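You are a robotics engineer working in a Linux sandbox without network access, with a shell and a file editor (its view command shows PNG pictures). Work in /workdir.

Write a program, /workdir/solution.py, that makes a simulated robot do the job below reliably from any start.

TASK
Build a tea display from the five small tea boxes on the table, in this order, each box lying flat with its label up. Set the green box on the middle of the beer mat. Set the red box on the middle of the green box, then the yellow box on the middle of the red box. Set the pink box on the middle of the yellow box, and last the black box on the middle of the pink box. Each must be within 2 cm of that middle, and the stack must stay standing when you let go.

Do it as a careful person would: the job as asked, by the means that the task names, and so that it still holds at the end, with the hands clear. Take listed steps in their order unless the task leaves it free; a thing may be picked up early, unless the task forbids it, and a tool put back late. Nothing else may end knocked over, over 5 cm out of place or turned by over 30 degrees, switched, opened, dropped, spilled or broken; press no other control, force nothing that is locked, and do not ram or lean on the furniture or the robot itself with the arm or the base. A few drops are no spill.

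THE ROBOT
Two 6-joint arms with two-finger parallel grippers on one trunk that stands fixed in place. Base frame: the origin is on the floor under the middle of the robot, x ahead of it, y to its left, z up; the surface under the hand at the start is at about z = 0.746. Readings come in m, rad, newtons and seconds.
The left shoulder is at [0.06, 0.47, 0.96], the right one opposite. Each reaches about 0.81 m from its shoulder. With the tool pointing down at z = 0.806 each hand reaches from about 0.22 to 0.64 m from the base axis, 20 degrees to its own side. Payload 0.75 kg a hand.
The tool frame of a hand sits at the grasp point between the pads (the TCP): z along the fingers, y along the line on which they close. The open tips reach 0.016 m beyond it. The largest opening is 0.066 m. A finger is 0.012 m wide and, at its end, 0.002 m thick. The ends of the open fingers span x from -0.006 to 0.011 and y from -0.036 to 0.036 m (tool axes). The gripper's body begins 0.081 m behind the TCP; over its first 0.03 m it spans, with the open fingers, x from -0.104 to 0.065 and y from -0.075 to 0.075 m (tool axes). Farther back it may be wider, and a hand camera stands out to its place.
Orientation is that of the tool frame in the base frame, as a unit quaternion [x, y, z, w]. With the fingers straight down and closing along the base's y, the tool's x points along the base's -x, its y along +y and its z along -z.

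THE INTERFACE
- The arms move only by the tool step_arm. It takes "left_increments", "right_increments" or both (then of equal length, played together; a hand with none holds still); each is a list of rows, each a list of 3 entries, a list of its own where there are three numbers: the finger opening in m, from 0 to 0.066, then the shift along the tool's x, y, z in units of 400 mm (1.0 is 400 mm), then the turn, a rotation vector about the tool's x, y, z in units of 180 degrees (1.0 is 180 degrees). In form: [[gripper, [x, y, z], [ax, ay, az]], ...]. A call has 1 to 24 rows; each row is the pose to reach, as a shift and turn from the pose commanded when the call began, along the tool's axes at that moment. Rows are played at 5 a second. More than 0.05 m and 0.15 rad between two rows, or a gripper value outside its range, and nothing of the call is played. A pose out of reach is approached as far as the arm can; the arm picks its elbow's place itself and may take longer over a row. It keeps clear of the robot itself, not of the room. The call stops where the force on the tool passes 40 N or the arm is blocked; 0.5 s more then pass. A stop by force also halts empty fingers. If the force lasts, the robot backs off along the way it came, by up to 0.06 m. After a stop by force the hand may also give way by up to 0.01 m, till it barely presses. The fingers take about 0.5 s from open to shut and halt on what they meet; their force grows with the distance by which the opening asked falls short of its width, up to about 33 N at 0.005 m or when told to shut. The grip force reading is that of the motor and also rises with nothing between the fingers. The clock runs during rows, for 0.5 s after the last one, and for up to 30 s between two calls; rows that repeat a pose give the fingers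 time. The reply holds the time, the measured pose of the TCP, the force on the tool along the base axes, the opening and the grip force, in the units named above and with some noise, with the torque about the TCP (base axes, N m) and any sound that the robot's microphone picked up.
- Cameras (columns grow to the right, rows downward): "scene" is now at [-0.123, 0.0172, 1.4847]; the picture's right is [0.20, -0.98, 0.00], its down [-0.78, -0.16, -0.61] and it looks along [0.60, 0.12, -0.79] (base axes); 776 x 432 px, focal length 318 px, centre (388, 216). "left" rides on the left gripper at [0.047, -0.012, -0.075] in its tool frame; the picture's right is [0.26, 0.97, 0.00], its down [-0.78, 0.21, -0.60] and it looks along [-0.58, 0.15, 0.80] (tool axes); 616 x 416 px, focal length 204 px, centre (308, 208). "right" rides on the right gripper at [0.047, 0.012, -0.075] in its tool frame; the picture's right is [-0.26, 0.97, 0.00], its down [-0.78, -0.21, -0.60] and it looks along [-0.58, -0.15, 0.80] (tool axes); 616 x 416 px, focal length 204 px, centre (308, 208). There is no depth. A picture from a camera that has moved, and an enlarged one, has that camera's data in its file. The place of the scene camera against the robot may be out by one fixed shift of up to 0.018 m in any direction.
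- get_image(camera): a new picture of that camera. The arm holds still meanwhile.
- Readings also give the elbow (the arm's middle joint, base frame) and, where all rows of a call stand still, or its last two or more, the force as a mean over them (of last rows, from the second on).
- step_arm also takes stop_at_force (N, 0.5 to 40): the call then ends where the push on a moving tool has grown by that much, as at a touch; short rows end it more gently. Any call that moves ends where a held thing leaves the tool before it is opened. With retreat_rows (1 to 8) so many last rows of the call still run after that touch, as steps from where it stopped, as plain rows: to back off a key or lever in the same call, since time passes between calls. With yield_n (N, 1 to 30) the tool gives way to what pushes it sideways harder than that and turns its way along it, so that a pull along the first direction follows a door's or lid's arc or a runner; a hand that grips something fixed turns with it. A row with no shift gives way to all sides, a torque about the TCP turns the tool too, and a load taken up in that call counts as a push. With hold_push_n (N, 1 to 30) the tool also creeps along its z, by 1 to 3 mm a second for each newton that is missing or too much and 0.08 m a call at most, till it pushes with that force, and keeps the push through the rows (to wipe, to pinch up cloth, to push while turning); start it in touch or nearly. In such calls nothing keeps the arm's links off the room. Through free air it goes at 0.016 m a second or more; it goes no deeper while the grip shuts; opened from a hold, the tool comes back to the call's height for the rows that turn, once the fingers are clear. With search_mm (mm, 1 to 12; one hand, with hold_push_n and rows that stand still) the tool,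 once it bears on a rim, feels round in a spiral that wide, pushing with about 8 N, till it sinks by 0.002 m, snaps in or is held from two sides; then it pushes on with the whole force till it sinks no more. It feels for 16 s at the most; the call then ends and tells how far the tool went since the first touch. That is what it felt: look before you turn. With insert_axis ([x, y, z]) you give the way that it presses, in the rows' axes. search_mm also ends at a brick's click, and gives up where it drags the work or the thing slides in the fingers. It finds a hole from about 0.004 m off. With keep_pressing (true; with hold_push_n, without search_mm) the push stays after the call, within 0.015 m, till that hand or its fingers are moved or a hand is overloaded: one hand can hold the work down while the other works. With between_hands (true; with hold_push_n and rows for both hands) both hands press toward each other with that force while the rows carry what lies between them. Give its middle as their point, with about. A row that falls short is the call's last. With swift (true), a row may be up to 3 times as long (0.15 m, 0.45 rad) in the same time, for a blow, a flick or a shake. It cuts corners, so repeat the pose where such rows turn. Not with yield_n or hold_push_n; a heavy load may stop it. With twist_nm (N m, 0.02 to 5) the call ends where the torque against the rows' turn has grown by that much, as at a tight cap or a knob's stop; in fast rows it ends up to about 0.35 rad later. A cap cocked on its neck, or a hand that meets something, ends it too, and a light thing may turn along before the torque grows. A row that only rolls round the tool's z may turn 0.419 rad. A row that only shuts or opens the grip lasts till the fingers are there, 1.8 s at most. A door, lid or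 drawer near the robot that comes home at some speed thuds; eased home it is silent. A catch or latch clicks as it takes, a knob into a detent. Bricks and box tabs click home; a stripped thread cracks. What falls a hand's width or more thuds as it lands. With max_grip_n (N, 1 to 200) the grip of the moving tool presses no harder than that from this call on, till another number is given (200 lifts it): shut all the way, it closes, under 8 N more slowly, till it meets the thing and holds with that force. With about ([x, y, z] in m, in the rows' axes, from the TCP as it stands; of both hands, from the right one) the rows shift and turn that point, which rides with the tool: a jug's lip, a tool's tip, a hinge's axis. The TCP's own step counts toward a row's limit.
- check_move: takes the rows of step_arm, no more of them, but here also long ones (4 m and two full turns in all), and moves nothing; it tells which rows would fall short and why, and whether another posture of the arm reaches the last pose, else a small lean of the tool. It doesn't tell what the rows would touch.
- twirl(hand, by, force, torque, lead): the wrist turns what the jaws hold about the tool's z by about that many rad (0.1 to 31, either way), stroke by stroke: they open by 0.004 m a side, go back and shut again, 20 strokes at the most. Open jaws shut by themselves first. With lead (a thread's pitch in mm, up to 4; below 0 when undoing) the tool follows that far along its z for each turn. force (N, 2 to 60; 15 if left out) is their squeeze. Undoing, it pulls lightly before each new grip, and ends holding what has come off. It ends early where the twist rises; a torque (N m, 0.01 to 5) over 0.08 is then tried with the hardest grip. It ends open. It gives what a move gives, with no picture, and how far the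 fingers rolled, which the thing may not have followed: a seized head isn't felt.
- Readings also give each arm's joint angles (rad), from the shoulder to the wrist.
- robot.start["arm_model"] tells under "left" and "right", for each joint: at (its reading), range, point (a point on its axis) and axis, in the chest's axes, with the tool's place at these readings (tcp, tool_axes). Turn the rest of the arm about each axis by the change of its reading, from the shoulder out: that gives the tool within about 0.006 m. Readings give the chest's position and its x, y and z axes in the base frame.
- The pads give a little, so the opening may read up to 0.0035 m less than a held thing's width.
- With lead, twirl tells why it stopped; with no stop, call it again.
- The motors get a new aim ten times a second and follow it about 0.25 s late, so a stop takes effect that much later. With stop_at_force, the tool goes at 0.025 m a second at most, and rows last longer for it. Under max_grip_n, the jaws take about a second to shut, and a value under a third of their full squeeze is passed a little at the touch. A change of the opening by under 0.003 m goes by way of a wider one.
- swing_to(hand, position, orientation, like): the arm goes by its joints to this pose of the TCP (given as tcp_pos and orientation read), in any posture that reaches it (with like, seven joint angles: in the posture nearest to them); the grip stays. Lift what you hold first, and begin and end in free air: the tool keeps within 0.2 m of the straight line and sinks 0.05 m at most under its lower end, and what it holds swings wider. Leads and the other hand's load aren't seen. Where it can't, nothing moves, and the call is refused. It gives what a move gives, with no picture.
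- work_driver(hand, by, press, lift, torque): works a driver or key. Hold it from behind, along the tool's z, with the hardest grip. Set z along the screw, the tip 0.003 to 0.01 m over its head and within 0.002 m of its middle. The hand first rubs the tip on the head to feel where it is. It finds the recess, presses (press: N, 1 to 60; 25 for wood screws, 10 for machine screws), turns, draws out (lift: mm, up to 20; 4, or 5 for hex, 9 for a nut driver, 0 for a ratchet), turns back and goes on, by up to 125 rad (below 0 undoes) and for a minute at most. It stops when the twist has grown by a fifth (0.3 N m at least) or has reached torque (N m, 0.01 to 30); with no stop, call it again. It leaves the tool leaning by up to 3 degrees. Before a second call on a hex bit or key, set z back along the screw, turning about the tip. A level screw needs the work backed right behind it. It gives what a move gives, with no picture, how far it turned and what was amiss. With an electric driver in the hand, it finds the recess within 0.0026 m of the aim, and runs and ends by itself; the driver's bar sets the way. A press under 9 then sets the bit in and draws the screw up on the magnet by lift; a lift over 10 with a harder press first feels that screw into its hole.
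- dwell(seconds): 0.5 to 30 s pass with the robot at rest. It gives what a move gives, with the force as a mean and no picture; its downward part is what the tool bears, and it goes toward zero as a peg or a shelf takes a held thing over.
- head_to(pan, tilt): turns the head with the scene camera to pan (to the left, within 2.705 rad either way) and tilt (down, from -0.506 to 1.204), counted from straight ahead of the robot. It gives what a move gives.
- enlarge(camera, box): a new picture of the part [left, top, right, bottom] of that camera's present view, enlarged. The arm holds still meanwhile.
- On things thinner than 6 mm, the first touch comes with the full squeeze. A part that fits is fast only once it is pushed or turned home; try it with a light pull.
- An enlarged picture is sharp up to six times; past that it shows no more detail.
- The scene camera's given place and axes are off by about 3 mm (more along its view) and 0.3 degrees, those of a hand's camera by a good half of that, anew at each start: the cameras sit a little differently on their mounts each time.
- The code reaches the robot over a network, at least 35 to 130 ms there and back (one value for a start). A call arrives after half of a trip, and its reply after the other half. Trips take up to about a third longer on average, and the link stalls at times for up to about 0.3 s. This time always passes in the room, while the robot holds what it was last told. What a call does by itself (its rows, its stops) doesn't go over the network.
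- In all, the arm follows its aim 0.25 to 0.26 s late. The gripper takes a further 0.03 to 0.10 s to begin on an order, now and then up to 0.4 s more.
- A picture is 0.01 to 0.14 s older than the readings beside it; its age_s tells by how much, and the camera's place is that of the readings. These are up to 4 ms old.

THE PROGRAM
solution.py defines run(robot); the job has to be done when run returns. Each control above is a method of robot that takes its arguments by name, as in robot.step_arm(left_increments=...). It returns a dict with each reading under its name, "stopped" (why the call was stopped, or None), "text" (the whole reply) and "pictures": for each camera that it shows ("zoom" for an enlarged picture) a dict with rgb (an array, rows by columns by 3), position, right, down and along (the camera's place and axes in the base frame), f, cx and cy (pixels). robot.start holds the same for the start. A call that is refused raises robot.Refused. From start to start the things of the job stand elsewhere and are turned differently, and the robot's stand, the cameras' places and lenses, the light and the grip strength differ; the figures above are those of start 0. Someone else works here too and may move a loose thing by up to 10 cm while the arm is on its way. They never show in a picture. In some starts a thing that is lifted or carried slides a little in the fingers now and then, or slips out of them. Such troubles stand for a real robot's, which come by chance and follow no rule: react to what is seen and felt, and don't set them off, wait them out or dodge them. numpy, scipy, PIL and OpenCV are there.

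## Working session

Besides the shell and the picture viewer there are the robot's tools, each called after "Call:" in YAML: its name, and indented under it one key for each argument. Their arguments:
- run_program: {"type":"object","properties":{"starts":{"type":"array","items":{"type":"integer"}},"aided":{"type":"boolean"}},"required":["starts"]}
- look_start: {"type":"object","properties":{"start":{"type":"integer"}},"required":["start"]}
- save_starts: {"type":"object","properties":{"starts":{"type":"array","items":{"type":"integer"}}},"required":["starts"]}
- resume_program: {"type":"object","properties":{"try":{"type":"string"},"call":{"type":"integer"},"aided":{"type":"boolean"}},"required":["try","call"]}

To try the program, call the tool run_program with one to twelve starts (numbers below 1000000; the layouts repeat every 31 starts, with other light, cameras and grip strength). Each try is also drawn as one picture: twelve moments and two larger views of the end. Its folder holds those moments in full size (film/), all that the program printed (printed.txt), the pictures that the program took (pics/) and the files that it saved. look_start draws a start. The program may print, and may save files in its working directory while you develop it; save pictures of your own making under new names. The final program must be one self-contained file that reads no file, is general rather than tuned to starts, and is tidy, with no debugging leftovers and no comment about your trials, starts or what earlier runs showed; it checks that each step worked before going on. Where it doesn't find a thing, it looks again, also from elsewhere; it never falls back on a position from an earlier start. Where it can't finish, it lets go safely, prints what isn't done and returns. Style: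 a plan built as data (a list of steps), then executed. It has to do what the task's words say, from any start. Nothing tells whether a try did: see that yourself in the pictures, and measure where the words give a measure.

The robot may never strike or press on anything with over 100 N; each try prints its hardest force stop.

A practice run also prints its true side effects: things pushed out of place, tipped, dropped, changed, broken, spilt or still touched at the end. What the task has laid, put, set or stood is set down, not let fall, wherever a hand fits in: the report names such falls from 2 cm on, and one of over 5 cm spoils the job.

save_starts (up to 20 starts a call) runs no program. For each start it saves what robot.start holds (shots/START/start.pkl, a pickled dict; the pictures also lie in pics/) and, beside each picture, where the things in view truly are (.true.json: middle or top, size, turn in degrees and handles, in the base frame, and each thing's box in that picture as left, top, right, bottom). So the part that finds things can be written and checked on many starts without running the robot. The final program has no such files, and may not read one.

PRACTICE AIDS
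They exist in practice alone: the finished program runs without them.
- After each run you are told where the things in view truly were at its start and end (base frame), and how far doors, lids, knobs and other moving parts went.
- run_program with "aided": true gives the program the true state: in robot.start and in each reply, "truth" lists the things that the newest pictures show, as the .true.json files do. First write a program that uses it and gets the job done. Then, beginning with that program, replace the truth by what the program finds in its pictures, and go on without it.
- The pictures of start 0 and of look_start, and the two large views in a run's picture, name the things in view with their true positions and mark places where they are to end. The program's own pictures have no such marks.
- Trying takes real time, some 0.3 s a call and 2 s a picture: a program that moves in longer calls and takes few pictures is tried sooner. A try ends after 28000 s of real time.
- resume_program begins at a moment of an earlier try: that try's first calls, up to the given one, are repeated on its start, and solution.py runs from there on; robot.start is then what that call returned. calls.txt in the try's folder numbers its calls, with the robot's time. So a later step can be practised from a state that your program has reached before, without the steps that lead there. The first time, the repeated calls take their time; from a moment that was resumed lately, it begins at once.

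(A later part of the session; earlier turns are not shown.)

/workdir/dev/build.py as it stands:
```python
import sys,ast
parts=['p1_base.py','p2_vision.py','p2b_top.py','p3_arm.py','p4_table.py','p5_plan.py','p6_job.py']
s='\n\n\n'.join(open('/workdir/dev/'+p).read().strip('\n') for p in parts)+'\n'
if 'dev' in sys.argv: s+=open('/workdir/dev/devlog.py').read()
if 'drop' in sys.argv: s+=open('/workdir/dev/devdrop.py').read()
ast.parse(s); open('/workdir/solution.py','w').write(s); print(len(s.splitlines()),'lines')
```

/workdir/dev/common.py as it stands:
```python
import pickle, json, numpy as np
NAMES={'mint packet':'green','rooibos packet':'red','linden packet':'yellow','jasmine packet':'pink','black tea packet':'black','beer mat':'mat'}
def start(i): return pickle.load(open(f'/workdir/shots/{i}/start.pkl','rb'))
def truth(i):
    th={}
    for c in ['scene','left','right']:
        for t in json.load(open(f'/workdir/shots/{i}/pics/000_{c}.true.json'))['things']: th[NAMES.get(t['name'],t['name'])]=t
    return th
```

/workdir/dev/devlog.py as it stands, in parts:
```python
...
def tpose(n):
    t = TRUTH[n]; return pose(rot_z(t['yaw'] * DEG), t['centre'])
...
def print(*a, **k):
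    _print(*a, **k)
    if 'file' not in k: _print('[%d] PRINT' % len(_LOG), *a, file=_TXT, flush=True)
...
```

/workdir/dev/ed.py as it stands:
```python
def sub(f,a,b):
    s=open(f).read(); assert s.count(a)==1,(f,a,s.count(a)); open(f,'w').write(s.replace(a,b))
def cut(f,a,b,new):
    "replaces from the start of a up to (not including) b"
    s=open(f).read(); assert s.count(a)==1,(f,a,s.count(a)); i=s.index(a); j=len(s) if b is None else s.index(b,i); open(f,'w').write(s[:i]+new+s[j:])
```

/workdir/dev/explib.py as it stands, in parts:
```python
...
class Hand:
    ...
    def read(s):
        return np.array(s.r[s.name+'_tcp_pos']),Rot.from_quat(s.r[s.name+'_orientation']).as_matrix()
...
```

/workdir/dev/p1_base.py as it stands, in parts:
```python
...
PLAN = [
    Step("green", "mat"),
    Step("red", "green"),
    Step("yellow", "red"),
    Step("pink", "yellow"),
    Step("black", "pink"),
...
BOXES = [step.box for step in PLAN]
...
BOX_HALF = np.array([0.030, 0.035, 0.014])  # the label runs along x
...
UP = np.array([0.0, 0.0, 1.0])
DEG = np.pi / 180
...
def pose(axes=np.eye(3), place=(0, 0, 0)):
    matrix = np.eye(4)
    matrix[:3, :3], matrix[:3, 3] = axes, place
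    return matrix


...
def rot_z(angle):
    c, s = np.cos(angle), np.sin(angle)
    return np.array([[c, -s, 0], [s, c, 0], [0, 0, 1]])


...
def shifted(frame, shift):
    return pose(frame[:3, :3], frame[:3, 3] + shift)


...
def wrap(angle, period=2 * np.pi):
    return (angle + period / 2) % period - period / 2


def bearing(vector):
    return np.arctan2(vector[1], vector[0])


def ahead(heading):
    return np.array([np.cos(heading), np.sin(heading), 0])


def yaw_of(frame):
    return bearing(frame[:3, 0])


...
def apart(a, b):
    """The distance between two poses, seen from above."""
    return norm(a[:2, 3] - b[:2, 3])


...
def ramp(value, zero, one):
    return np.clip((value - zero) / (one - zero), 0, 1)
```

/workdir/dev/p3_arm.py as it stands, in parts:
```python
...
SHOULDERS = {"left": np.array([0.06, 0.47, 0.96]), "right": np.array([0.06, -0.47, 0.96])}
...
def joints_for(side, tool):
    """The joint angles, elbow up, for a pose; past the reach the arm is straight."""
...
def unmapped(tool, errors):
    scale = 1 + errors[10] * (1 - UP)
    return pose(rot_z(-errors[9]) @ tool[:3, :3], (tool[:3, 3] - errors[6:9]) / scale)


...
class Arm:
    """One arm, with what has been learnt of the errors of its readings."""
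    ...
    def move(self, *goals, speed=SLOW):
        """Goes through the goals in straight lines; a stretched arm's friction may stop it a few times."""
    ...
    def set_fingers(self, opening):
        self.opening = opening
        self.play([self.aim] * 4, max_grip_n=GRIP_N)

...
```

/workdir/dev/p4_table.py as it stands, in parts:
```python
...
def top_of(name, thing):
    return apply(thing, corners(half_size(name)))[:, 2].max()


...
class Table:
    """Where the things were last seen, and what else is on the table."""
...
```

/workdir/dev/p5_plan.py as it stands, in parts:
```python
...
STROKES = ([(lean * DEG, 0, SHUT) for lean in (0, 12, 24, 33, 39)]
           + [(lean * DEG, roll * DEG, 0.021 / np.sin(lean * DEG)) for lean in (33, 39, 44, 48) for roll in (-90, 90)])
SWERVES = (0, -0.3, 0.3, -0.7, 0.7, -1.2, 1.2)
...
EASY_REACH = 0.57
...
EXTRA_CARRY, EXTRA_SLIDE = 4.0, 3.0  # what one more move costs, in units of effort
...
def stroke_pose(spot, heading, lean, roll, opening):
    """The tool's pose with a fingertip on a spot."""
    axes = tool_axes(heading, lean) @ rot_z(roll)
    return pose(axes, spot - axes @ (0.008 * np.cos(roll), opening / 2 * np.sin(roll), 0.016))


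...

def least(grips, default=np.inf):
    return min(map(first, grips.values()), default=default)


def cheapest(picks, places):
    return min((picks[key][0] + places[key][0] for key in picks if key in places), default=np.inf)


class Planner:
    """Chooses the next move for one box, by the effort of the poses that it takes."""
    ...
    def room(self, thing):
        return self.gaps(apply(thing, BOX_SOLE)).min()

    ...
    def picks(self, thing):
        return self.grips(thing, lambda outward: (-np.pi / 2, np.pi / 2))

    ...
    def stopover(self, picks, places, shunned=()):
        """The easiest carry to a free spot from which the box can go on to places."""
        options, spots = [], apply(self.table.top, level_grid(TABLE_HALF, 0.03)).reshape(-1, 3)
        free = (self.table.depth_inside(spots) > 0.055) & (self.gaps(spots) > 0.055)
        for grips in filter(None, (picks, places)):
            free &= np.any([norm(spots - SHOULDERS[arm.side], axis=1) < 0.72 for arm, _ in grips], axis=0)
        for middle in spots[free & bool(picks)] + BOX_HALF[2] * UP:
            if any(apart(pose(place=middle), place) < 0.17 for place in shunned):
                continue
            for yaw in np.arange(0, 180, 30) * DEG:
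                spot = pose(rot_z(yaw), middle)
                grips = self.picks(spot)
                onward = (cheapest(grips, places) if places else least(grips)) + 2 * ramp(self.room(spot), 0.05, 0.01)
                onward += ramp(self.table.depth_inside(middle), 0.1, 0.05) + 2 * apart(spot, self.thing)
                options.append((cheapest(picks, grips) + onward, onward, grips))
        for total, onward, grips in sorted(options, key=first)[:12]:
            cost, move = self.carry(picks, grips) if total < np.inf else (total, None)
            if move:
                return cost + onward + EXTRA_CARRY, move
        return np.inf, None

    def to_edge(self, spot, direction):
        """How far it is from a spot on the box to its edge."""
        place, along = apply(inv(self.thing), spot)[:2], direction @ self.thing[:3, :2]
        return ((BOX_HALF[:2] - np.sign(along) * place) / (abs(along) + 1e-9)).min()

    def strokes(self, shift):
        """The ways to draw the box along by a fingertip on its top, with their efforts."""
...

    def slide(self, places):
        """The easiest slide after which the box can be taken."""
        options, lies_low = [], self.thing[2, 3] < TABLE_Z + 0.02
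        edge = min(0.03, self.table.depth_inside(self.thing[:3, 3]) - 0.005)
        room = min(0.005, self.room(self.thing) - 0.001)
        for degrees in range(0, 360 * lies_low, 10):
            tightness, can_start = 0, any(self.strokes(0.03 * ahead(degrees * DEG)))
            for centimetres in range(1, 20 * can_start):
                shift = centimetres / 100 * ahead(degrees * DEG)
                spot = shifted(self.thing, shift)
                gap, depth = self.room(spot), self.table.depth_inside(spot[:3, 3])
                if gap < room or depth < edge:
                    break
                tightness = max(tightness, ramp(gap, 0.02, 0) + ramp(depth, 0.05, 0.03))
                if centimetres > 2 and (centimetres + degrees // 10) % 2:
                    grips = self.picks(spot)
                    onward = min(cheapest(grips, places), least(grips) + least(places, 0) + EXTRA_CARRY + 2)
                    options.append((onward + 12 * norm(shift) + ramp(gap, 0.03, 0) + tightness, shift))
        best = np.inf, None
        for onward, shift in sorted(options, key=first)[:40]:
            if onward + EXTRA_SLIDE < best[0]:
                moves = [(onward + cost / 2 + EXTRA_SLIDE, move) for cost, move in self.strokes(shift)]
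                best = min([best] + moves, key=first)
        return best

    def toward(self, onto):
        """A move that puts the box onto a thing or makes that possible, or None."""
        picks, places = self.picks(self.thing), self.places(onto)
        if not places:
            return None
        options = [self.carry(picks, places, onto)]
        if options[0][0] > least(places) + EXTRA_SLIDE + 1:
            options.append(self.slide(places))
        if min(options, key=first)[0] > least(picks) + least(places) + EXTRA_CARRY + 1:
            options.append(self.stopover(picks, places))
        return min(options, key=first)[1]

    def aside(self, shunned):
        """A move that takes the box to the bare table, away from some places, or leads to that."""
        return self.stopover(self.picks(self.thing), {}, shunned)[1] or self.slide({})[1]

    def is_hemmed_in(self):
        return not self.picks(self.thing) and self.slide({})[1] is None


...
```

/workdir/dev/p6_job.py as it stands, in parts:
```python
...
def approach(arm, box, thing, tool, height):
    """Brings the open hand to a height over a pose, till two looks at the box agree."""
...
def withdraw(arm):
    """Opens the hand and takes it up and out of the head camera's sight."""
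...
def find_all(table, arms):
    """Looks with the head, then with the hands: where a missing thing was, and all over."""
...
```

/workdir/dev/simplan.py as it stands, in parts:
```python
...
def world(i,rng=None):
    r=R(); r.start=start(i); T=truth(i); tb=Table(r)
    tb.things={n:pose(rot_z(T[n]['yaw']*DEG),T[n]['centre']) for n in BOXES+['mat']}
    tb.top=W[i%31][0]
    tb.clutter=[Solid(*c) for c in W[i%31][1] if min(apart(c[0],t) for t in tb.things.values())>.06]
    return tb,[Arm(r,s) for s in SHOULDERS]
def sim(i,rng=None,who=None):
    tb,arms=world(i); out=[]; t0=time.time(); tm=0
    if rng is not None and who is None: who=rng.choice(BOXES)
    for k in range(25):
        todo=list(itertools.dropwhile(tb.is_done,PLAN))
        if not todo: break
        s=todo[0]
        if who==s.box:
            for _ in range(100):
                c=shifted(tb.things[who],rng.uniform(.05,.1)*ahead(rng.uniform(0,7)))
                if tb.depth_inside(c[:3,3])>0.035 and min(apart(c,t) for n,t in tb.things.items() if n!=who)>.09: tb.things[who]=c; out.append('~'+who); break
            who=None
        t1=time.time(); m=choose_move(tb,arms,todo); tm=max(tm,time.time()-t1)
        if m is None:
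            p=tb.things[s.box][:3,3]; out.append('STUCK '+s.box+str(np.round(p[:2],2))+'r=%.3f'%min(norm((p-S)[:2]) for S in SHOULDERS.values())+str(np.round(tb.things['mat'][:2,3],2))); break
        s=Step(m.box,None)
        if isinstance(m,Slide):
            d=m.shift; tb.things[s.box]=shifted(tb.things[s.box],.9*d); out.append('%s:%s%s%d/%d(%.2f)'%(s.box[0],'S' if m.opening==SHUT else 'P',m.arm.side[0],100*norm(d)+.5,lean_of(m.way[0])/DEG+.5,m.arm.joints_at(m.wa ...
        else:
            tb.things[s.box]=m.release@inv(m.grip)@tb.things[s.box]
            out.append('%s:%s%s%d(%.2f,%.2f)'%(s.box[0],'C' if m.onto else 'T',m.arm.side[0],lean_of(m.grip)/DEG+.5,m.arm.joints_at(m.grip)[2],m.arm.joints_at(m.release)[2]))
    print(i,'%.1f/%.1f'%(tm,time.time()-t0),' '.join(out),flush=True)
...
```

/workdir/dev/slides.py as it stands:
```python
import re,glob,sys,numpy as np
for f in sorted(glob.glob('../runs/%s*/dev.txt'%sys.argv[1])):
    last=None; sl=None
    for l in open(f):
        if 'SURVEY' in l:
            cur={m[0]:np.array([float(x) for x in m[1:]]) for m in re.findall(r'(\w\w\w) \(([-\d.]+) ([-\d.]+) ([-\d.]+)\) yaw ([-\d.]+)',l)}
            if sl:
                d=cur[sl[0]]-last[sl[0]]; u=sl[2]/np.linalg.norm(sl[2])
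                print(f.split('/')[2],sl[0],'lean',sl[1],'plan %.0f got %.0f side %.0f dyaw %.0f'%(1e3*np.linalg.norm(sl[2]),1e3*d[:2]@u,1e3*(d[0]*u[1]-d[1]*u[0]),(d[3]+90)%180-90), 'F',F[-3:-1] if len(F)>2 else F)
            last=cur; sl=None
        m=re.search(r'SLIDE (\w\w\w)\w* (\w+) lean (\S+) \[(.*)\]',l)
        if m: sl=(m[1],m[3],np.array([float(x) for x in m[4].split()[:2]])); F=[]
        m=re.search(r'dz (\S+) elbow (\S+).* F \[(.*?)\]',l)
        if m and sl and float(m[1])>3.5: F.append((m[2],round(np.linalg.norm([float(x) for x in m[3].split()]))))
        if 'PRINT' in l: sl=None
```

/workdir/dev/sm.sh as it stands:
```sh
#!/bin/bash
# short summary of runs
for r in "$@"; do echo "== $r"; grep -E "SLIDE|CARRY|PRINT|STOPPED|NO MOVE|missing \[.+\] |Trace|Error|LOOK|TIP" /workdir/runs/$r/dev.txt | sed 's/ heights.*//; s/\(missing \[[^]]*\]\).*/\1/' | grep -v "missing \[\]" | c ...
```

```bash
cd /workdir/dev; python3 - <<'E'
from common import start
import numpy as np
m=start(0)['arm_model']['right']
for j in (m['joints'] if 'joints' in m else m): print(j if isinstance(j,dict) else (j,m[j]))
E
cat exp8.py | head -70; echo; cat explib.py | head -40; ls ../runs | grep -E "^02[5-9]|^03[01]"
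```

```text
('at', [0.5154, -0.04887, 0.0, 1.92684, -0.00192, 1.27339, 0.51295])
('range', [[-3.05433, 3.05433], [-1.81514, 1.22173], [0.0, 0.0], [0.03491, 3.10669], [-3.05433, 3.05433], [-1.8326, 2.19911], [-3.05433, 3.05433]])
('point', [[0.06, -0.47, -0.0481], [0.06, -0.47, 0.0], [0.06, -0.47, 0.0], [0.099, -0.4479, 0.3025], [0.2649, -0.3539, 0.2421], [0.3478, -0.3069, 0.2118], [0.347, -0.3076, 0.1071]])
('axis', [[0.0, 0.0, 1.0], [-0.4929, 0.8701, 0.0], [0.0, 0.0, 0.0], [-0.4929, 0.8701, 0.0], [0.8293, 0.4699, -0.3024], [-0.4934, 0.8698, -0.0018], [-0.0076, -0.0064, -1.0]])
('slides', [False, False, False, False, False, False, False])
('tcp', [0.3464, -0.3082, 0.0121])
('tool_axes', [[-1.0, -0.0022, 0.0068], [-0.0022, 1.0, -0.0063], [-0.0068, -0.0064, -1.0]])

def _run(robot):
    arms, table = [Arm(robot, side) for side in SHOULDERS], Table(robot)
    for arm in arms: arm.swing(PARKS[arm.side])
    find_all(table,arms); arm=arms[0]; box='red'
    def tr(): return np.array(TRUTH[box]['centre'])
    for k,inset in enumerate((.014,.014,.014,.011,.011,.008,.008,.005,.005)):
        thing=table.things[box]; f=thing[:3,0]*np.sign(thing[1,0])*(1 if k%2 else -1)
        h=bearing(thing[:3,3]-SHOULDERS[arm.side])
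        start=stroke_pose(thing[:3,3]+BOX_HALF[2]*UP+f*(.03-inset),h,12*DEG,0,SHUT)
        e=arm.errors,arm.doubt
        try: approach(arm,box,thing,start,0.012)
        except Trouble: withdraw(arm); arm.errors,arm.doubt=e; find_all(table,arms); continue
        arm.set_fingers(SHUT)
        arm.settle(shifted(start,.005*UP),.001)
        arm.move(shifted(start,-.005*UP)); p0=tr(); t0=arm.tool[:3,3]; out=[]
        for s in (.006,.012):
            arm.move(shifted(start,-.005*UP+f*s)); out.append('%.0f/%.0f rise %.1f'%(1e3*(tr()-p0)@f,1e3*(arm.tool[:3,3]-t0)@f,1e3*(tr()[2]-.76)))
        print(inset,'%.1f'%(1e3*(t0-start[:3,3])@f),out)
        withdraw(arm); find_all(table,arms)

import numpy as np, pickle, os, time
from scipy.spatial.transform import Rotation as Rot
LOG=[]
def slim(r):
    return r
def call(robot,name,tag=None,**kw):
    r=getattr(robot,name)(**kw)
    LOG.append((tag,name,kw,r))
    return r
def save(name='log.pkl'):
    pickle.dump(LOG,open(name,'wb'))
def toolR(head,lean=0.0):
    # head: direction (rad) in which the tool leans / camera looks
    R0=np.diag([-1.,1,-1])
    return Rot.from_euler('z',head).as_matrix()@Rot.from_euler('y',-lean).as_matrix()@R0
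class Hand:
    def __init__(s,robot,name):
        s.robot=robot; s.name=name; s.r=robot.start; s.grip=0.066
        s.p,s.R=s.read()
    def read(s):
        return np.array(s.r[s.name+'_tcp_pos']),Rot.from_quat(s.r[s.name+'_orientation']).as_matrix()
    def report(s,tag=''):
        p,R=s.read()
        print(tag,s.name,'t',s.r['time'],'cmd',np.round(s.p,4),'err mm',np.round((p-s.p)*1e3,1),'rot deg',np.round(np.degrees(Rot.from_matrix(R@s.R.T).as_rotvec()),2),'F',s.r[s.name+'_wrist_force'],'w',s.r[s.name+'_gripper_width'],s.r[s.name+'_gripper_force'],'stop',s.r['stopped'],list(s.r.get('pictures',{})))
    def swing(s,p,R,tag='swing',**kw):
        s.r=call(s.robot,'swing_to',tag,hand=s.name,position=list(map(float,p)),orientation=Rot.from_matrix(R).as_quat().tolist(),**kw)
        s.p,s.R=np.array(p,float),R; s.report(tag)
    def move(s,p,R=None,grip=None,step=0.04,rstep=0.12,hold=0,tag='move',**kw):
        R=s.R if R is None else R
        if grip is not None: s.grip=grip
        d=s.R.T@(np.array(p)-s.p); w=Rot.from_matrix(s.R.T@R).as_rotvec()
        n=int(max(1,np.ceil(np.linalg.norm(d)/step),np.ceil(np.linalg.norm(w)/rstep)))
        if n+hold>24:
            s.move(s.p+s.R@d/2,s.R@Rot.from_rotvec(w/2).as_matrix(),step=step,rstep=rstep,tag=tag,**kw)
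            return s.move(p,R,step=step,rstep=rstep,hold=hold,tag=tag,**kw)
        rows=[[s.grip,(d*min(1,k/n)/0.4).tolist(),(w*min(1,k/n)/np.pi).tolist()] for k in range(1,n+1+hold)]
        s.r=call(s.robot,'step_arm',tag,**{s.name+'_increments':rows},**kw)
        s.p,s.R=np.array(p,float),R; s.report(tag)
        return s.r
025_start11
026_start11
027_start11
028_start11
029_start4
030_start4
031_start4
```

```bash
cd /workdir/dev; pkill -f simfar; wc -l far1.txt; grep -c STUCK far1.txt; cat > farmap.py <<'E'
from common import truth
import numpy as np,itertools
for f in ('p1_base.py','p2_vision.py','p2b_top.py','p3_arm.py','p4_table.py','p5_plan.py'): exec(open(f).read())
rng=np.random.default_rng(0); P=dict(green=.4,red=.25,yellow=.12,pink=.12,black=.11); C=[]
for i in range(31):
    T=truth(i); th={n:pose(rot_z(T[n]['yaw']*DEG),T[n]['centre']) for n in BOXES+['mat']}
    for b in BOXES:
        L=[]
        while len(L)<300:
            c=shifted(th[b],rng.uniform(.055,.1)*ahead(rng.uniform(0,2*np.pi)))
            if min(apart(c,t) for n,t in th.items() if n!=b)>.085: L.append(c)
        for c in L:
            s=min(SHOULDERS.values(),key=lambda s:norm((c[:3,3]-s)[:2])); d=(c[:3,3]-s)[:2]
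            if norm(d)>.74: C.append((norm(d),yaw_of(c)-bearing(d),.33*P[b]/300/31))
C=np.array(C); print('P(r>x) %',{x:round(100*C[C[:,0]>x,2].sum(),2) for x in (.75,.76,.77,.775,.78,.785,.79,.8)})
def tipreach(lean,smax):
    op=.021/np.sin(lean); lo,hi=.6,.8
    for _ in range(20):
        m=(lo+hi)/2; j=joints_for('right',stroke_pose(np.array([.06+m,-.47,.774]),0,lean,np.pi/2,op))
        lo,hi=(m,hi) if j[1]<smax and j[2]>.3 else (lo,m)
    return lo,j[2]
def edge(yaw,side):
    b=np.array([-np.cos(yaw),np.sin(yaw)]); l=np.array([-b[1],b[0]])*side
    return ((BOX_HALF[:2]-np.sign(b)*l)/(abs(b)+1e-9)).min()
for lean,smax,offs in [(48,1.2,[0]),(48,1.215,[0]),(52,1.2,[0]),(52,1.215,[0]),(54,1.215,[0]),(52,1.215,[0,-.012,.012]),(54,1.215,[0,-.012,.012]),(56,1.215,[0,-.012,.012])]:
    R,el=tipreach(lean*DEG,smax); ins=.021/np.tan(lean*DEG)-.004; bad=0; bad2=0
    for r,y,w in C:
        best=0
        for o in offs:
            fr=max(edge(y,o+s) for s in (-.01,0,.01))
            best=max(best,min(fr-ins,edge(y,o)-.012))
        bad+=w*(r>R+best)
    print(lean,smax,offs,'tip %.4f elbow %.2f inset %.4f  stuck %.2f%%'%(R,el,ins,100*bad))
E
python3 farmap.py
```

```text
343 far1.txt
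13
P(r>x) % {0.75: np.float64(0.98), 0.76: np.float64(0.6), 0.77: np.float64(0.29), 0.775: np.float64(0.18), 0.78: np.float64(0.1), 0.785: np.float64(0.05), 0.79: np.float64(0.01), 0.8: np.float64(0.0)}
48 1.2 [0] tip 0.7519 elbow 0.73 inset 0.0149  stuck 0.18%
48 1.215 [0] tip 0.7543 elbow 0.70 inset 0.0149  stuck 0.13%
52 1.2 [0] tip 0.7557 elbow 0.77 inset 0.0124  stuck 0.10%
52 1.215 [0] tip 0.7583 elbow 0.74 inset 0.0124  stuck 0.07%
54 1.215 [0] tip 0.7598 elbow 0.76 inset 0.0113  stuck 0.06%
52 1.215 [0, -0.012, 0.012] tip 0.7583 elbow 0.74 inset 0.0124  stuck 0.04%
54 1.215 [0, -0.012, 0.012] tip 0.7598 elbow 0.76 inset 0.0113  stuck 0.02%
56 1.215 [0, -0.012, 0.012] tip 0.7608 elbow 0.78 inset 0.0102  stuck 0.02%
```

```bash
cd /workdir/dev; grep STUCK far1.txt | tail -2; cat > st.py <<'E'
import sys
a=sys.argv[1:]; sys.argv=sys.argv[:1]
from simplan import *
import simplan
i,box,x,y=int(a[0]),a[1],float(a[2]),float(a[3])
tb,arms=world(i)
for s in PLAN:
    if s.box==box: break
    b=tb.things[s.onto]; tb.things[s.box]=pose(rot_z(1),(*b[:2,3],top_of(s.onto,b)+.014))
tb.things[box][:2,3]=x,y
print({n:(t[:2,3].round(3),round(yaw_of(t)/DEG)) for n,t in tb.things.items()}); print([(c.pose[:2,3].round(3),c.half.round(3)) for c in tb.clutter])
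for label,things in (('all',tb.things),('mat only',{n:tb.things[n] for n in (box,'mat')})):
    p=Planner(tb,arms,box,things); print(label,'room %.3f'%p.room(p.thing),'picks',len(p.picks(p.thing)))
    out=[]
    for d in range(0,360,10):
        st=[c for c in (3,6,9,12) if any(p.strokes(c/100*ahead(d*DEG)))]
        free=next((c for c in range(1,20) if p.room(shifted(p.thing,c/100*ahead(d*DEG)))<.005),20)
        pk=next((c for c in range(1,free) if p.picks(shifted(p.thing,c/100*ahead(d*DEG)))),None)
        if st: out.append('%d:%s free%d pick%s'%(d,st,free,pk))
    print(*out,sep='\n')
E
python3 st.py 14 red .69 .15; python3 st.py 26 green .77 -.19
```

```text
26 25 6.6/6.6 ~green STUCK green[ 0.73 -0.11]r=0.761[0.6 0.1]
26 26 7.8/7.8 ~green STUCK green[ 0.76 -0.16]r=0.768[ 0.5  -0.02]
{'green': (array([0.583, 0.142]), 57), 'red': (array([0.69, 0.15]), 5), 'yellow': (array([ 0.354, -0.022]), 39), 'pink': (array([0.34 , 0.222]), 42), 'black': (array([0.454, 0.096]), 50), 'mat': (array([0.583, 0.142]), -69)}
[(array([0.845, 0.239]), array([0.04 , 0.037, 0.15 ])), (array([0.868, 0.102]), array([0.037, 0.043, 0.064]))]
all room 0.019 picks 0
60:[3] free16 pickNone
70:[3, 6, 9, 12] free20 pickNone
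80:[3, 6, 9, 12] free20 pickNone
90:[3, 6, 9, 12] free20 pickNone
100:[3, 6, 9, 12] free20 pickNone
110:[3, 6, 9, 12] free20 pick11
120:[3, 6, 9, 12] free8 pickNone
130:[3, 6, 9, 12] free4 pickNone
140:[3, 6, 9, 12] free3 pickNone
150:[3, 6, 9, 12] free2 pickNone
160:[3, 6, 9, 12] free2 pickNone
170:[3, 6, 9, 12] free2 pickNone
180:[3, 6] free2 pickNone
190:[3] free2 pickNone
200:[3, 6] free2 pickNone
210:[3, 6, 9, 12] free2 pickNone
220:[3, 6, 9, 12] free2 pickNone
230:[3, 6, 9, 12] free2 pickNone
240:[3, 6, 9, 12] free3 pickNone
250:[3] free5 pickNone
mat only room 0.019 picks 0
60:[3] free16 pickNone
70:[3, 6, 9, 12] free20 pickNone
80:[3, 6, 9, 12] free20 pickNone
90:[3, 6, 9, 12] free20 pickNone
100:[3, 6, 9, 12] free20 pickNone
110:[3, 6, 9, 12] free20 pick11
120:[3, 6, 9, 12] free8 pickNone
130:[3, 6, 9, 12] free4 pickNone
140:[3, 6, 9, 12] free3 pickNone
150:[3, 6, 9, 12] free2 pickNone
160:[3, 6, 9, 12] free2 pickNone
170:[3, 6, 9, 12] free2 pickNone
180:[3, 6, 9, 12] free2 pickNone
190:[3, 6, 9, 12] free2 pickNone
200:[3, 6, 9, 12] free2 pickNone
210:[3, 6, 9, 12] free2 pickNone
220:[3, 6, 9, 12] free2 pickNone
230:[3, 6, 9, 12] free2 pickNone
240:[3, 6, 9, 12] free3 pickNone
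250:[3] free5 pickNone
{'green': (array([ 0.77, -0.19]), -139), 'red': (array([0.491, 0.125]), 48), 'yellow': (array([ 0.372, -0.132]), 53), 'pink': (array([0.516, 0.23 ]), -93), 'black': (array([0.327, 0.033]), 16), 'mat': (array([ 0.495, -0.015]), -121)}
[(array([0.843, 0.128]), array([0.053, 0.037, 0.15 ])), (array([ 0.873, -0.022]), array([0.042, 0.037, 0.063]))]
all room 0.103 picks 0
130:[3, 6, 9, 12] free20 pickNone
140:[3, 6, 9, 12] free20 pickNone
150:[3, 6, 9, 12] free20 pickNone
160:[3, 6, 9, 12] free20 pickNone
170:[3, 6, 9, 12] free20 pickNone
180:[3, 6, 9, 12] free20 pick19
190:[3, 6, 9] free20 pick16
250:[3, 6, 9, 12] free20 pickNone
260:[6, 9, 12] free20 pickNone
mat only room 0.103 picks 0
130:[3, 6, 9, 12] free20 pickNone
140:[3, 6, 9, 12] free20 pickNone
150:[3, 6, 9, 12] free20 pickNone
160:[3, 6, 9, 12] free20 pickNone
170:[3, 6, 9, 12] free20 pickNone
180:[3, 6, 9, 12] free20 pick19
190:[3, 6, 9] free20 pick16
250:[3, 6, 9, 12] free20 pickNone
260:[6, 9, 12] free20 pickNone
```

```bash
cd /workdir/dev; python3 - <<'E'
from ed import *
sub('p5_plan.py','''           + [(lean * DEG, roll * DEG, 0.021 / np.sin(lean * DEG)) for lean in (33, 39, 44, 48) for roll in (-90, 90)])''','''           + [(lean * DEG, roll * DEG, 0.021 / np.sin(lean * DEG)) for lean in (33, 40, 46, 52) for roll in (-90, 90)])''')
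sub('p5_plan.py','''    def slide(self, places):
        """The easiest slide after which the box can be taken."""''','''    def slide(self, effort_from):
        """The effort and move of the easiest slide, given the effort of going on from a spot."""''')
sub('p5_plan.py','''                    grips = self.picks(spot)
                    onward = min(cheapest(grips, places), least(grips) + least(places, 0) + EXTRA_CARRY + 2)
                    options.append((onward + 12 * norm(shift) + ramp(gap, 0.03, 0) + tightness, shift))''','''                    options.append((effort_from(spot) + 12 * norm(shift) + ramp(gap, 0.03, 0) + tightness, shift))''')
sub('p5_plan.py','''    def toward(self, onto):''','''    def slide_to_take(self, places):
        """The easiest slide after which the box can be taken."""
        def effort_from(spot):
            grips = self.picks(spot)
            return min(cheapest(grips, places), least(grips) + least(places, 0) + EXTRA_CARRY + 2)

        return self.slide(effort_from)

    def slide_nearer(self):
        """A slide that at least brings a far box nearer, or None."""
        limit = remoteness(self.thing) - 0.02
        return self.slide(lambda spot: 40 * remoteness(spot) if remoteness(spot) < limit else np.inf)[1]

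    def toward(self, onto):''')
sub('p5_plan.py','options.append(self.slide(places))','options.append(self.slide_to_take(places))')
sub('p5_plan.py','''        return min(options, key=first)[1]
''','''        return min(options, key=first)[1] or self.slide_nearer()
''')
sub('p5_plan.py','''        return self.stopover(self.picks(self.thing), {}, shunned)[1] or self.slide({})[1]''','''        move = self.stopover(self.picks(self.thing), {}, shunned)[1]
        return move or self.slide_to_take({})[1] or self.slide_nearer()''')
sub('p5_plan.py','self.slide({})[1] is None','self.slide_to_take({})[1] is None')
sub('p5_plan.py','''def least(grips''','''def remoteness(thing):
    """How far a thing lies beyond the easy reach of the nearer arm."""
    return max(min(apart(thing, pose(place=shoulder)) for shoulder in SHOULDERS.values()) - EASY_REACH, 0)


def least(grips''')
s=open('simplan.py').read()
s=s.replace("def sim(i,rng=None,who=None):","def sim(i,rng=None,who=None,rmin=0):").replace("rng.uniform(0,7)","rng.uniform(0,2*np.pi)")
s=s.replace("if n!=who)>.09:","if n!=who)>.09 and min(apart(c,pose(place=q)) for q in SHOULDERS.values())>rmin:").replace("out.append('~'+who)","out.append('~'+who+str(c[:2,3].round(3)))")
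open('simplan.py','w').write(s)
open('simfar.py','w').write('''import sys
sys.argv,seeds=sys.argv[:1],list(map(int,sys.argv[1:]))
from simplan import *
for seed in seeds:
    for i in range(31):
        T=truth(i)
        for b in BOXES:
            r=min(norm(np.array(T[b]['centre'])[:2]-q[:2]) for q in SHOULDERS.values())
            if r>.61:
                print(seed,end=' '); sim(i,np.random.default_rng(i+100*seed),b,max(.69,r+.03))
''')
E
python3 build.py dev
for k in 1 2; do OMP_NUM_THREADS=1 OPENBLAS_NUM_THREADS=1 timeout 560 python3 simfar.py $((k*10)) $((k*10+1)) $((k*10+2)) > far$k.txt 2>&1 & done; wait; cat far1.txt far2.txt | wc -l; grep -h "STUCK\|Error" far1.txt far2.txt | cut -c1-220;  cat far1.txt far2.txt | awk '{print NF-3}' | sort -n | uniq -c
```

```text
1453 lines
133
10 13 12.0/12.0 ~green[ 0.715 -0.043] STUCK green[ 0.71 -0.04]r=0.782[0.45 0.12]
11 7 10.0/14.8 g:Tr0(1.12,1.63) g:Cl38(1.10,0.93) ~red[0.75  0.093] STUCK red[0.75 0.09]r=0.787[0.57 0.03]
11 13 23.3/23.3 ~green[ 0.73  -0.056] STUCK green[ 0.73 -0.06]r=0.788[0.45 0.12]
11 17 21.0/39.6 g:Cl15(1.47,1.06) r:Sr3/12(1.21) r:Cr30(1.53,0.87) ~yellow[0.838 0.347] STUCK yellow[0.84 0.35]r=0.788[0.5  0.05]
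20 17 23.3/43.6 g:Cl15(1.47,1.06) r:Sr3/12(1.21) r:Cr30(1.53,0.87) ~yellow[0.827 0.295] STUCK yellow[0.83 0.3 ]r=0.786[0.5  0.05]
20 25 18.7/18.7 ~green[ 0.727 -0.054] STUCK green[ 0.73 -0.05]r=0.786[0.6 0.1]
21 17 22.0/41.5 g:Cl15(1.47,1.06) r:Sr3/12(1.21) r:Cr30(1.53,0.87) ~yellow[0.844 0.328] STUCK yellow[0.84 0.33]r=0.797[0.5  0.05]
21 17 14.0/34.9 g:Cl15(1.47,1.06) r:Sr3/12(1.21) r:Cr30(1.53,0.87) y:Cl45(0.74,1.52) p:Sr10/24(0.86) p:Cr38(0.93,1.06) ~black[0.73  0.063] STUCK black[0.73 0.06]r=0.784[0.5  0.05]
      4 6
      3 7
     30 8
     36 9
     25 10
     32 11
      2 12
      1 13
```

```bash
cd /workdir/dev; cat > devfar.py <<'E'

# ---- practice only: pushes the green box far out before the program proper begins
_run2 = _run
def _run(robot):
    arms, table = [Arm(robot, side) for side in SHOULDERS], Table(robot)
    for arm in arms: withdraw(arm)
    box = 'green'
    for _ in range(3):
        find_all(table, arms); thing = table.things[box]
        arm = min(arms, key=lambda a: norm(thing[:3, 3] - SHOULDERS[a.side])); S = SHOULDERS[arm.side]
        h = bearing(thing[:3, 3] - S); f = ahead(h); pl = Planner(table, arms, box, table.things)
        front = max(pl.to_edge(thing[:3, 3] + s * np.cross(UP, f), -f) for s in (-.017, 0, .017))
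        start = stroke_pose(thing[:3, 3] - f * (front + 0.012) + 0.003 * UP, h, 48 * DEG, 0, 0.03)
        e = arm.errors, arm.doubt
        try:
            approach(arm, box, thing, start, 0.03)
            arm.set_fingers(0.03); arm.move(start)
            tip = (unmapped(arm.tool, arm.errors) @ (0.008, 0, 0.016, 1))[:3]
            end = shifted(start, f * (0.741 - norm((tip - S)[:2])))
            arm.move(end); arm.move(end); arm.move(shifted(end, -0.015 * f))
            withdraw(arm); break
        except Trouble as t:
            print('prelude', t); withdraw(arm); arm.errors, arm.doubt = e
    find_all(table, arms)
    print('prelude: r = %.3f, yaw off radial %.0f' % (norm((tpose(box)[:3, 3] - S)[:2]), wrap(yaw_of(tpose(box)) - h, np.pi) / DEG))
    robot.start = dict(robot.last, pictures={c: robot.get_image(camera=c)['pictures'][c] for c in ('scene', 'left', 'right')})
    for a in arms:
        for k in ('_tcp_pos', '_orientation', '_gripper_width'): assert a.side + k in robot.start
    _run2(robot)
E
python3 - <<'E'
from ed import *
sub('build.py','''ast.parse(s)''','''if 'far' in sys.argv: s+=open('/workdir/dev/devfar.py').read()
ast.parse(s)''')
E
python3 build.py dev far
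```

```text
1482 lines
```

Call:
run_program:
  starts: [11,13,26,28]
  aided: true

```text
start 11: the program ran to its end; ended at 79 s after 35 calls; force stops 0; side effects: none; picture: runs/040_start11/film.png
truly, at the start (base frame, m): mint packet middle [0.637, -0.085, 0.76], turned 99.0 degrees; beer mat middle [0.602, 0.081, 0.747], turned 67.0 degrees; rooibos packet middle [0.631, 0.385, 0.76], turned -172.0 degrees; linden packet middle [0.521, -0.047, 0.76], turned 126.0 degrees; jasmine packet middle [0.369, 0.22, 0.76], turned -78.0 degrees; black tea packet middle [0.358, 0.02, 0.76], turned 23.0 degrees
truly, at the end (base frame, m): mint packet middle [0.707, -0.04, 0.76], turned 93.0 degrees; beer mat middle [0.602, 0.081, 0.747], turned 67.0 degrees; rooibos packet middle [0.631, 0.385, 0.76], turned -172.0 degrees; linden packet middle [0.521, -0.047, 0.76], turned 126.0 degrees; jasmine packet middle [0.369, 0.22, 0.76], turned -78.0 degrees; black tea packet middle [0.358, 0.02, 0.76], turned 23.0 degrees
prelude: r = 0.777, yaw off radial 60
Not done: green onto mat
Not done: red onto green
Not done: yellow onto red
Not done: pink onto yellow
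Not done: black onto pink

start 13: the program ran to its end; ended at 313 s after 181 calls; force stops 0; side effects: none; picture: runs/040_start13/film.png
truly, at the start (base frame, m): mint packet middle [0.636, -0.086, 0.76], turned -66.0 degrees; beer mat middle [0.448, 0.125, 0.747], turned 2.0 degrees; rooibos packet middle [0.591, 0.058, 0.76], turned 143.0 degrees; linden packet middle [0.449, -0.289, 0.76], turned 86.0 degrees; jasmine packet middle [0.466, 0.247, 0.76], turned 105.0 degrees; black tea packet middle [0.372, -0.047, 0.76], turned 21.0 degrees; table menu middle [0.79, 0.14, 0.816], turned -90.0 degrees
truly, at the end (base frame, m): mint packet middle [0.452, 0.126, 0.762], turned -61.0 degrees; beer mat middle [0.449, 0.127, 0.747], turned 1.0 degrees; rooibos packet middle [0.452, 0.125, 0.79], turned 147.0 degrees; linden packet middle [0.452, 0.124, 0.818], turned 148.0 degrees; jasmine packet middle [0.452, 0.125, 0.846], turned 51.0 degrees; black tea packet middle [0.451, 0.125, 0.874], turned 51.0 degrees
prelude: r = 0.749, yaw off radial 83
The display stands.

start 26: the program ran to its end; ended at 98 s after 38 calls; force stops 0; side effects: none; picture: runs/040_start26/film.png
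truly, at the start (base frame, m): mint packet middle [0.69, -0.203, 0.76], turned -139.0 degrees; beer mat middle [0.495, -0.015, 0.747], turned -121.0 degrees; rooibos packet middle [0.491, 0.125, 0.76], turned 48.0 degrees; linden packet middle [0.372, -0.132, 0.76], turned 53.0 degrees; jasmine packet middle [0.516, 0.23, 0.76], turned -93.0 degrees; black tea packet middle [0.327, 0.033, 0.76], turned 16.0 degrees
truly, at the end (base frame, m): mint packet middle [0.781, -0.195, 0.76], turned -178.0 degrees; beer mat middle [0.495, -0.015, 0.747], turned -121.0 degrees; rooibos packet middle [0.491, 0.125, 0.76], turned 48.0 degrees; linden packet middle [0.372, -0.132, 0.76], turned 53.0 degrees; jasmine packet middle [0.516, 0.23, 0.76], turned -93.0 degrees; black tea packet middle [0.327, 0.033, 0.76], turned 16.0 degrees
prelude: r = 0.772, yaw off radial -21
Not done: green onto mat
Not done: red onto green
Not done: yellow onto red
Not done: pink onto yellow
Not done: black onto pink

start 28: the program ran to its end; ended at 81 s after 35 calls; force stops 0; side effects: none; picture: runs/040_start28/film.png
truly, at the start (base frame, m): mint packet middle [0.672, -0.147, 0.76], turned 143.0 degrees; beer mat middle [0.504, -0.014, 0.747], turned 63.0 degrees; rooibos packet middle [0.646, 0.176, 0.76], turned 31.0 degrees; linden packet middle [0.362, -0.103, 0.76], turned 143.0 degrees; jasmine packet middle [0.351, 0.247, 0.76], turned -148.0 degrees; black tea packet middle [0.336, 0.153, 0.76], turned -84.0 degrees
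truly, at the end (base frame, m): mint packet middle [0.75, -0.104, 0.76], turned 149.0 degrees; beer mat middle [0.504, -0.014, 0.747], turned 63.0 degrees; rooibos packet middle [0.646, 0.176, 0.76], turned 31.0 degrees; linden packet middle [0.362, -0.103, 0.76], turned 143.0 degrees; jasmine packet middle [0.351, 0.247, 0.76], turned -148.0 degrees; black tea packet middle [0.336, 0.153, 0.76], turned -84.0 degrees
prelude: r = 0.781, yaw off radial -58
Not done: green onto mat
Not done: red onto green
Not done: yellow onto red
Not done: pink onto yellow
Not done: black onto pink
```

```bash
cd /workdir; python3 dev/build.py; for s in 11 13 26 28; do dev/sm.sh 040_start$s | head -14; done; cd dev; python3 slides.py 040
```

```text
1356 lines
== 040_start11
[22] PRINT prelude: r = 0.777, yaw off radial 60
[30] NO MOVE [Step(box='green', onto='mat'), Step(box='red', onto='green'), Step(box='yellow', onto='red'), Step(box='pink', onto='yellow'),
[33] LOOK left [ 0.73 -0.04  0.76] still []
[36] LOOK right [ 0.73 -0.04  0.76] still []
[36] NO MOVE [Step(box='green', onto='mat'), Step(box='red', onto='green'), Step(box='yellow', onto='red'), Step(box='pink', onto='yellow'),
[36] PRINT Not done: green onto mat
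[36] PRINT Not done: red onto green
[36] PRINT Not done: yellow onto red
[36] PRINT Not done: pink onto yellow
[36] PRINT Not done: black onto pink
== 040_start13
[22] PRINT prelude: r = 0.749, yaw off radial 83
[30] SLIDE green right lean 46 [-0.047 -0.017  0.   ] w 0.029 to 35
[47] CARRY green right lean 45 onto mat [0.444 0.134 0.772]
[69] SLIDE red left lean 33 [-0.052 -0.03   0.   ] w 0.004 to 26
[85] CARRY red right lean 38 onto green [0.452 0.131 0.8  ]
[109] CARRY yellow right lean 38 onto red [0.452 0.131 0.828]
[134] CARRY pink left lean 0 onto yellow [0.457 0.139 0.856]
[157] CARRY black left lean 15 onto pink [0.456 0.141 0.884]
[182] PRINT The display stands.
== 040_start26
[25] PRINT prelude: r = 0.772, yaw off radial -21
[33] NO MOVE [Step(box='green', onto='mat'), Step(box='red', onto='green'), Step(box='yellow', onto='red'), Step(box='pink', onto='yellow'),
[36] LOOK left [ 0.79 -0.2   0.76] still []
[39] LOOK right [ 0.79 -0.2   0.76] still []
[39] NO MOVE [Step(box='green', onto='mat'), Step(box='red', onto='green'), Step(box='yellow', onto='red'), Step(box='pink', onto='yellow'),
[39] PRINT Not done: green onto mat
[39] PRINT Not done: red onto green
[39] PRINT Not done: yellow onto red
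[39] PRINT Not done: pink onto yellow
[39] PRINT Not done: black onto pink
== 040_start28
[22] PRINT prelude: r = 0.781, yaw off radial -58
[30] NO MOVE [Step(box='green', onto='mat'), Step(box='red', onto='green'), Step(box='yellow', onto='red'), Step(box='pink', onto='yellow'),
[33] LOOK left [ 0.76 -0.11  0.76] still []
[36] LOOK right [ 0.76 -0.11  0.76] still []
[36] NO MOVE [Step(box='green', onto='mat'), Step(box='red', onto='green'), Step(box='yellow', onto='red'), Step(box='pink', onto='yellow'),
[36] PRINT Not done: green onto mat
[36] PRINT Not done: red onto green
[36] PRINT Not done: yellow onto red
[36] PRINT Not done: pink onto yellow
[36] PRINT Not done: black onto pink
040_start13 gre lean 46 plan 50 got 35 side -0 dyaw -0 F [('0.96', 28), ('1.11', 25)]
040_start13 red lean 33 plan 60 got 57 side -1 dyaw 1 F [('0.94', 25), ('0.90', 31)]
```

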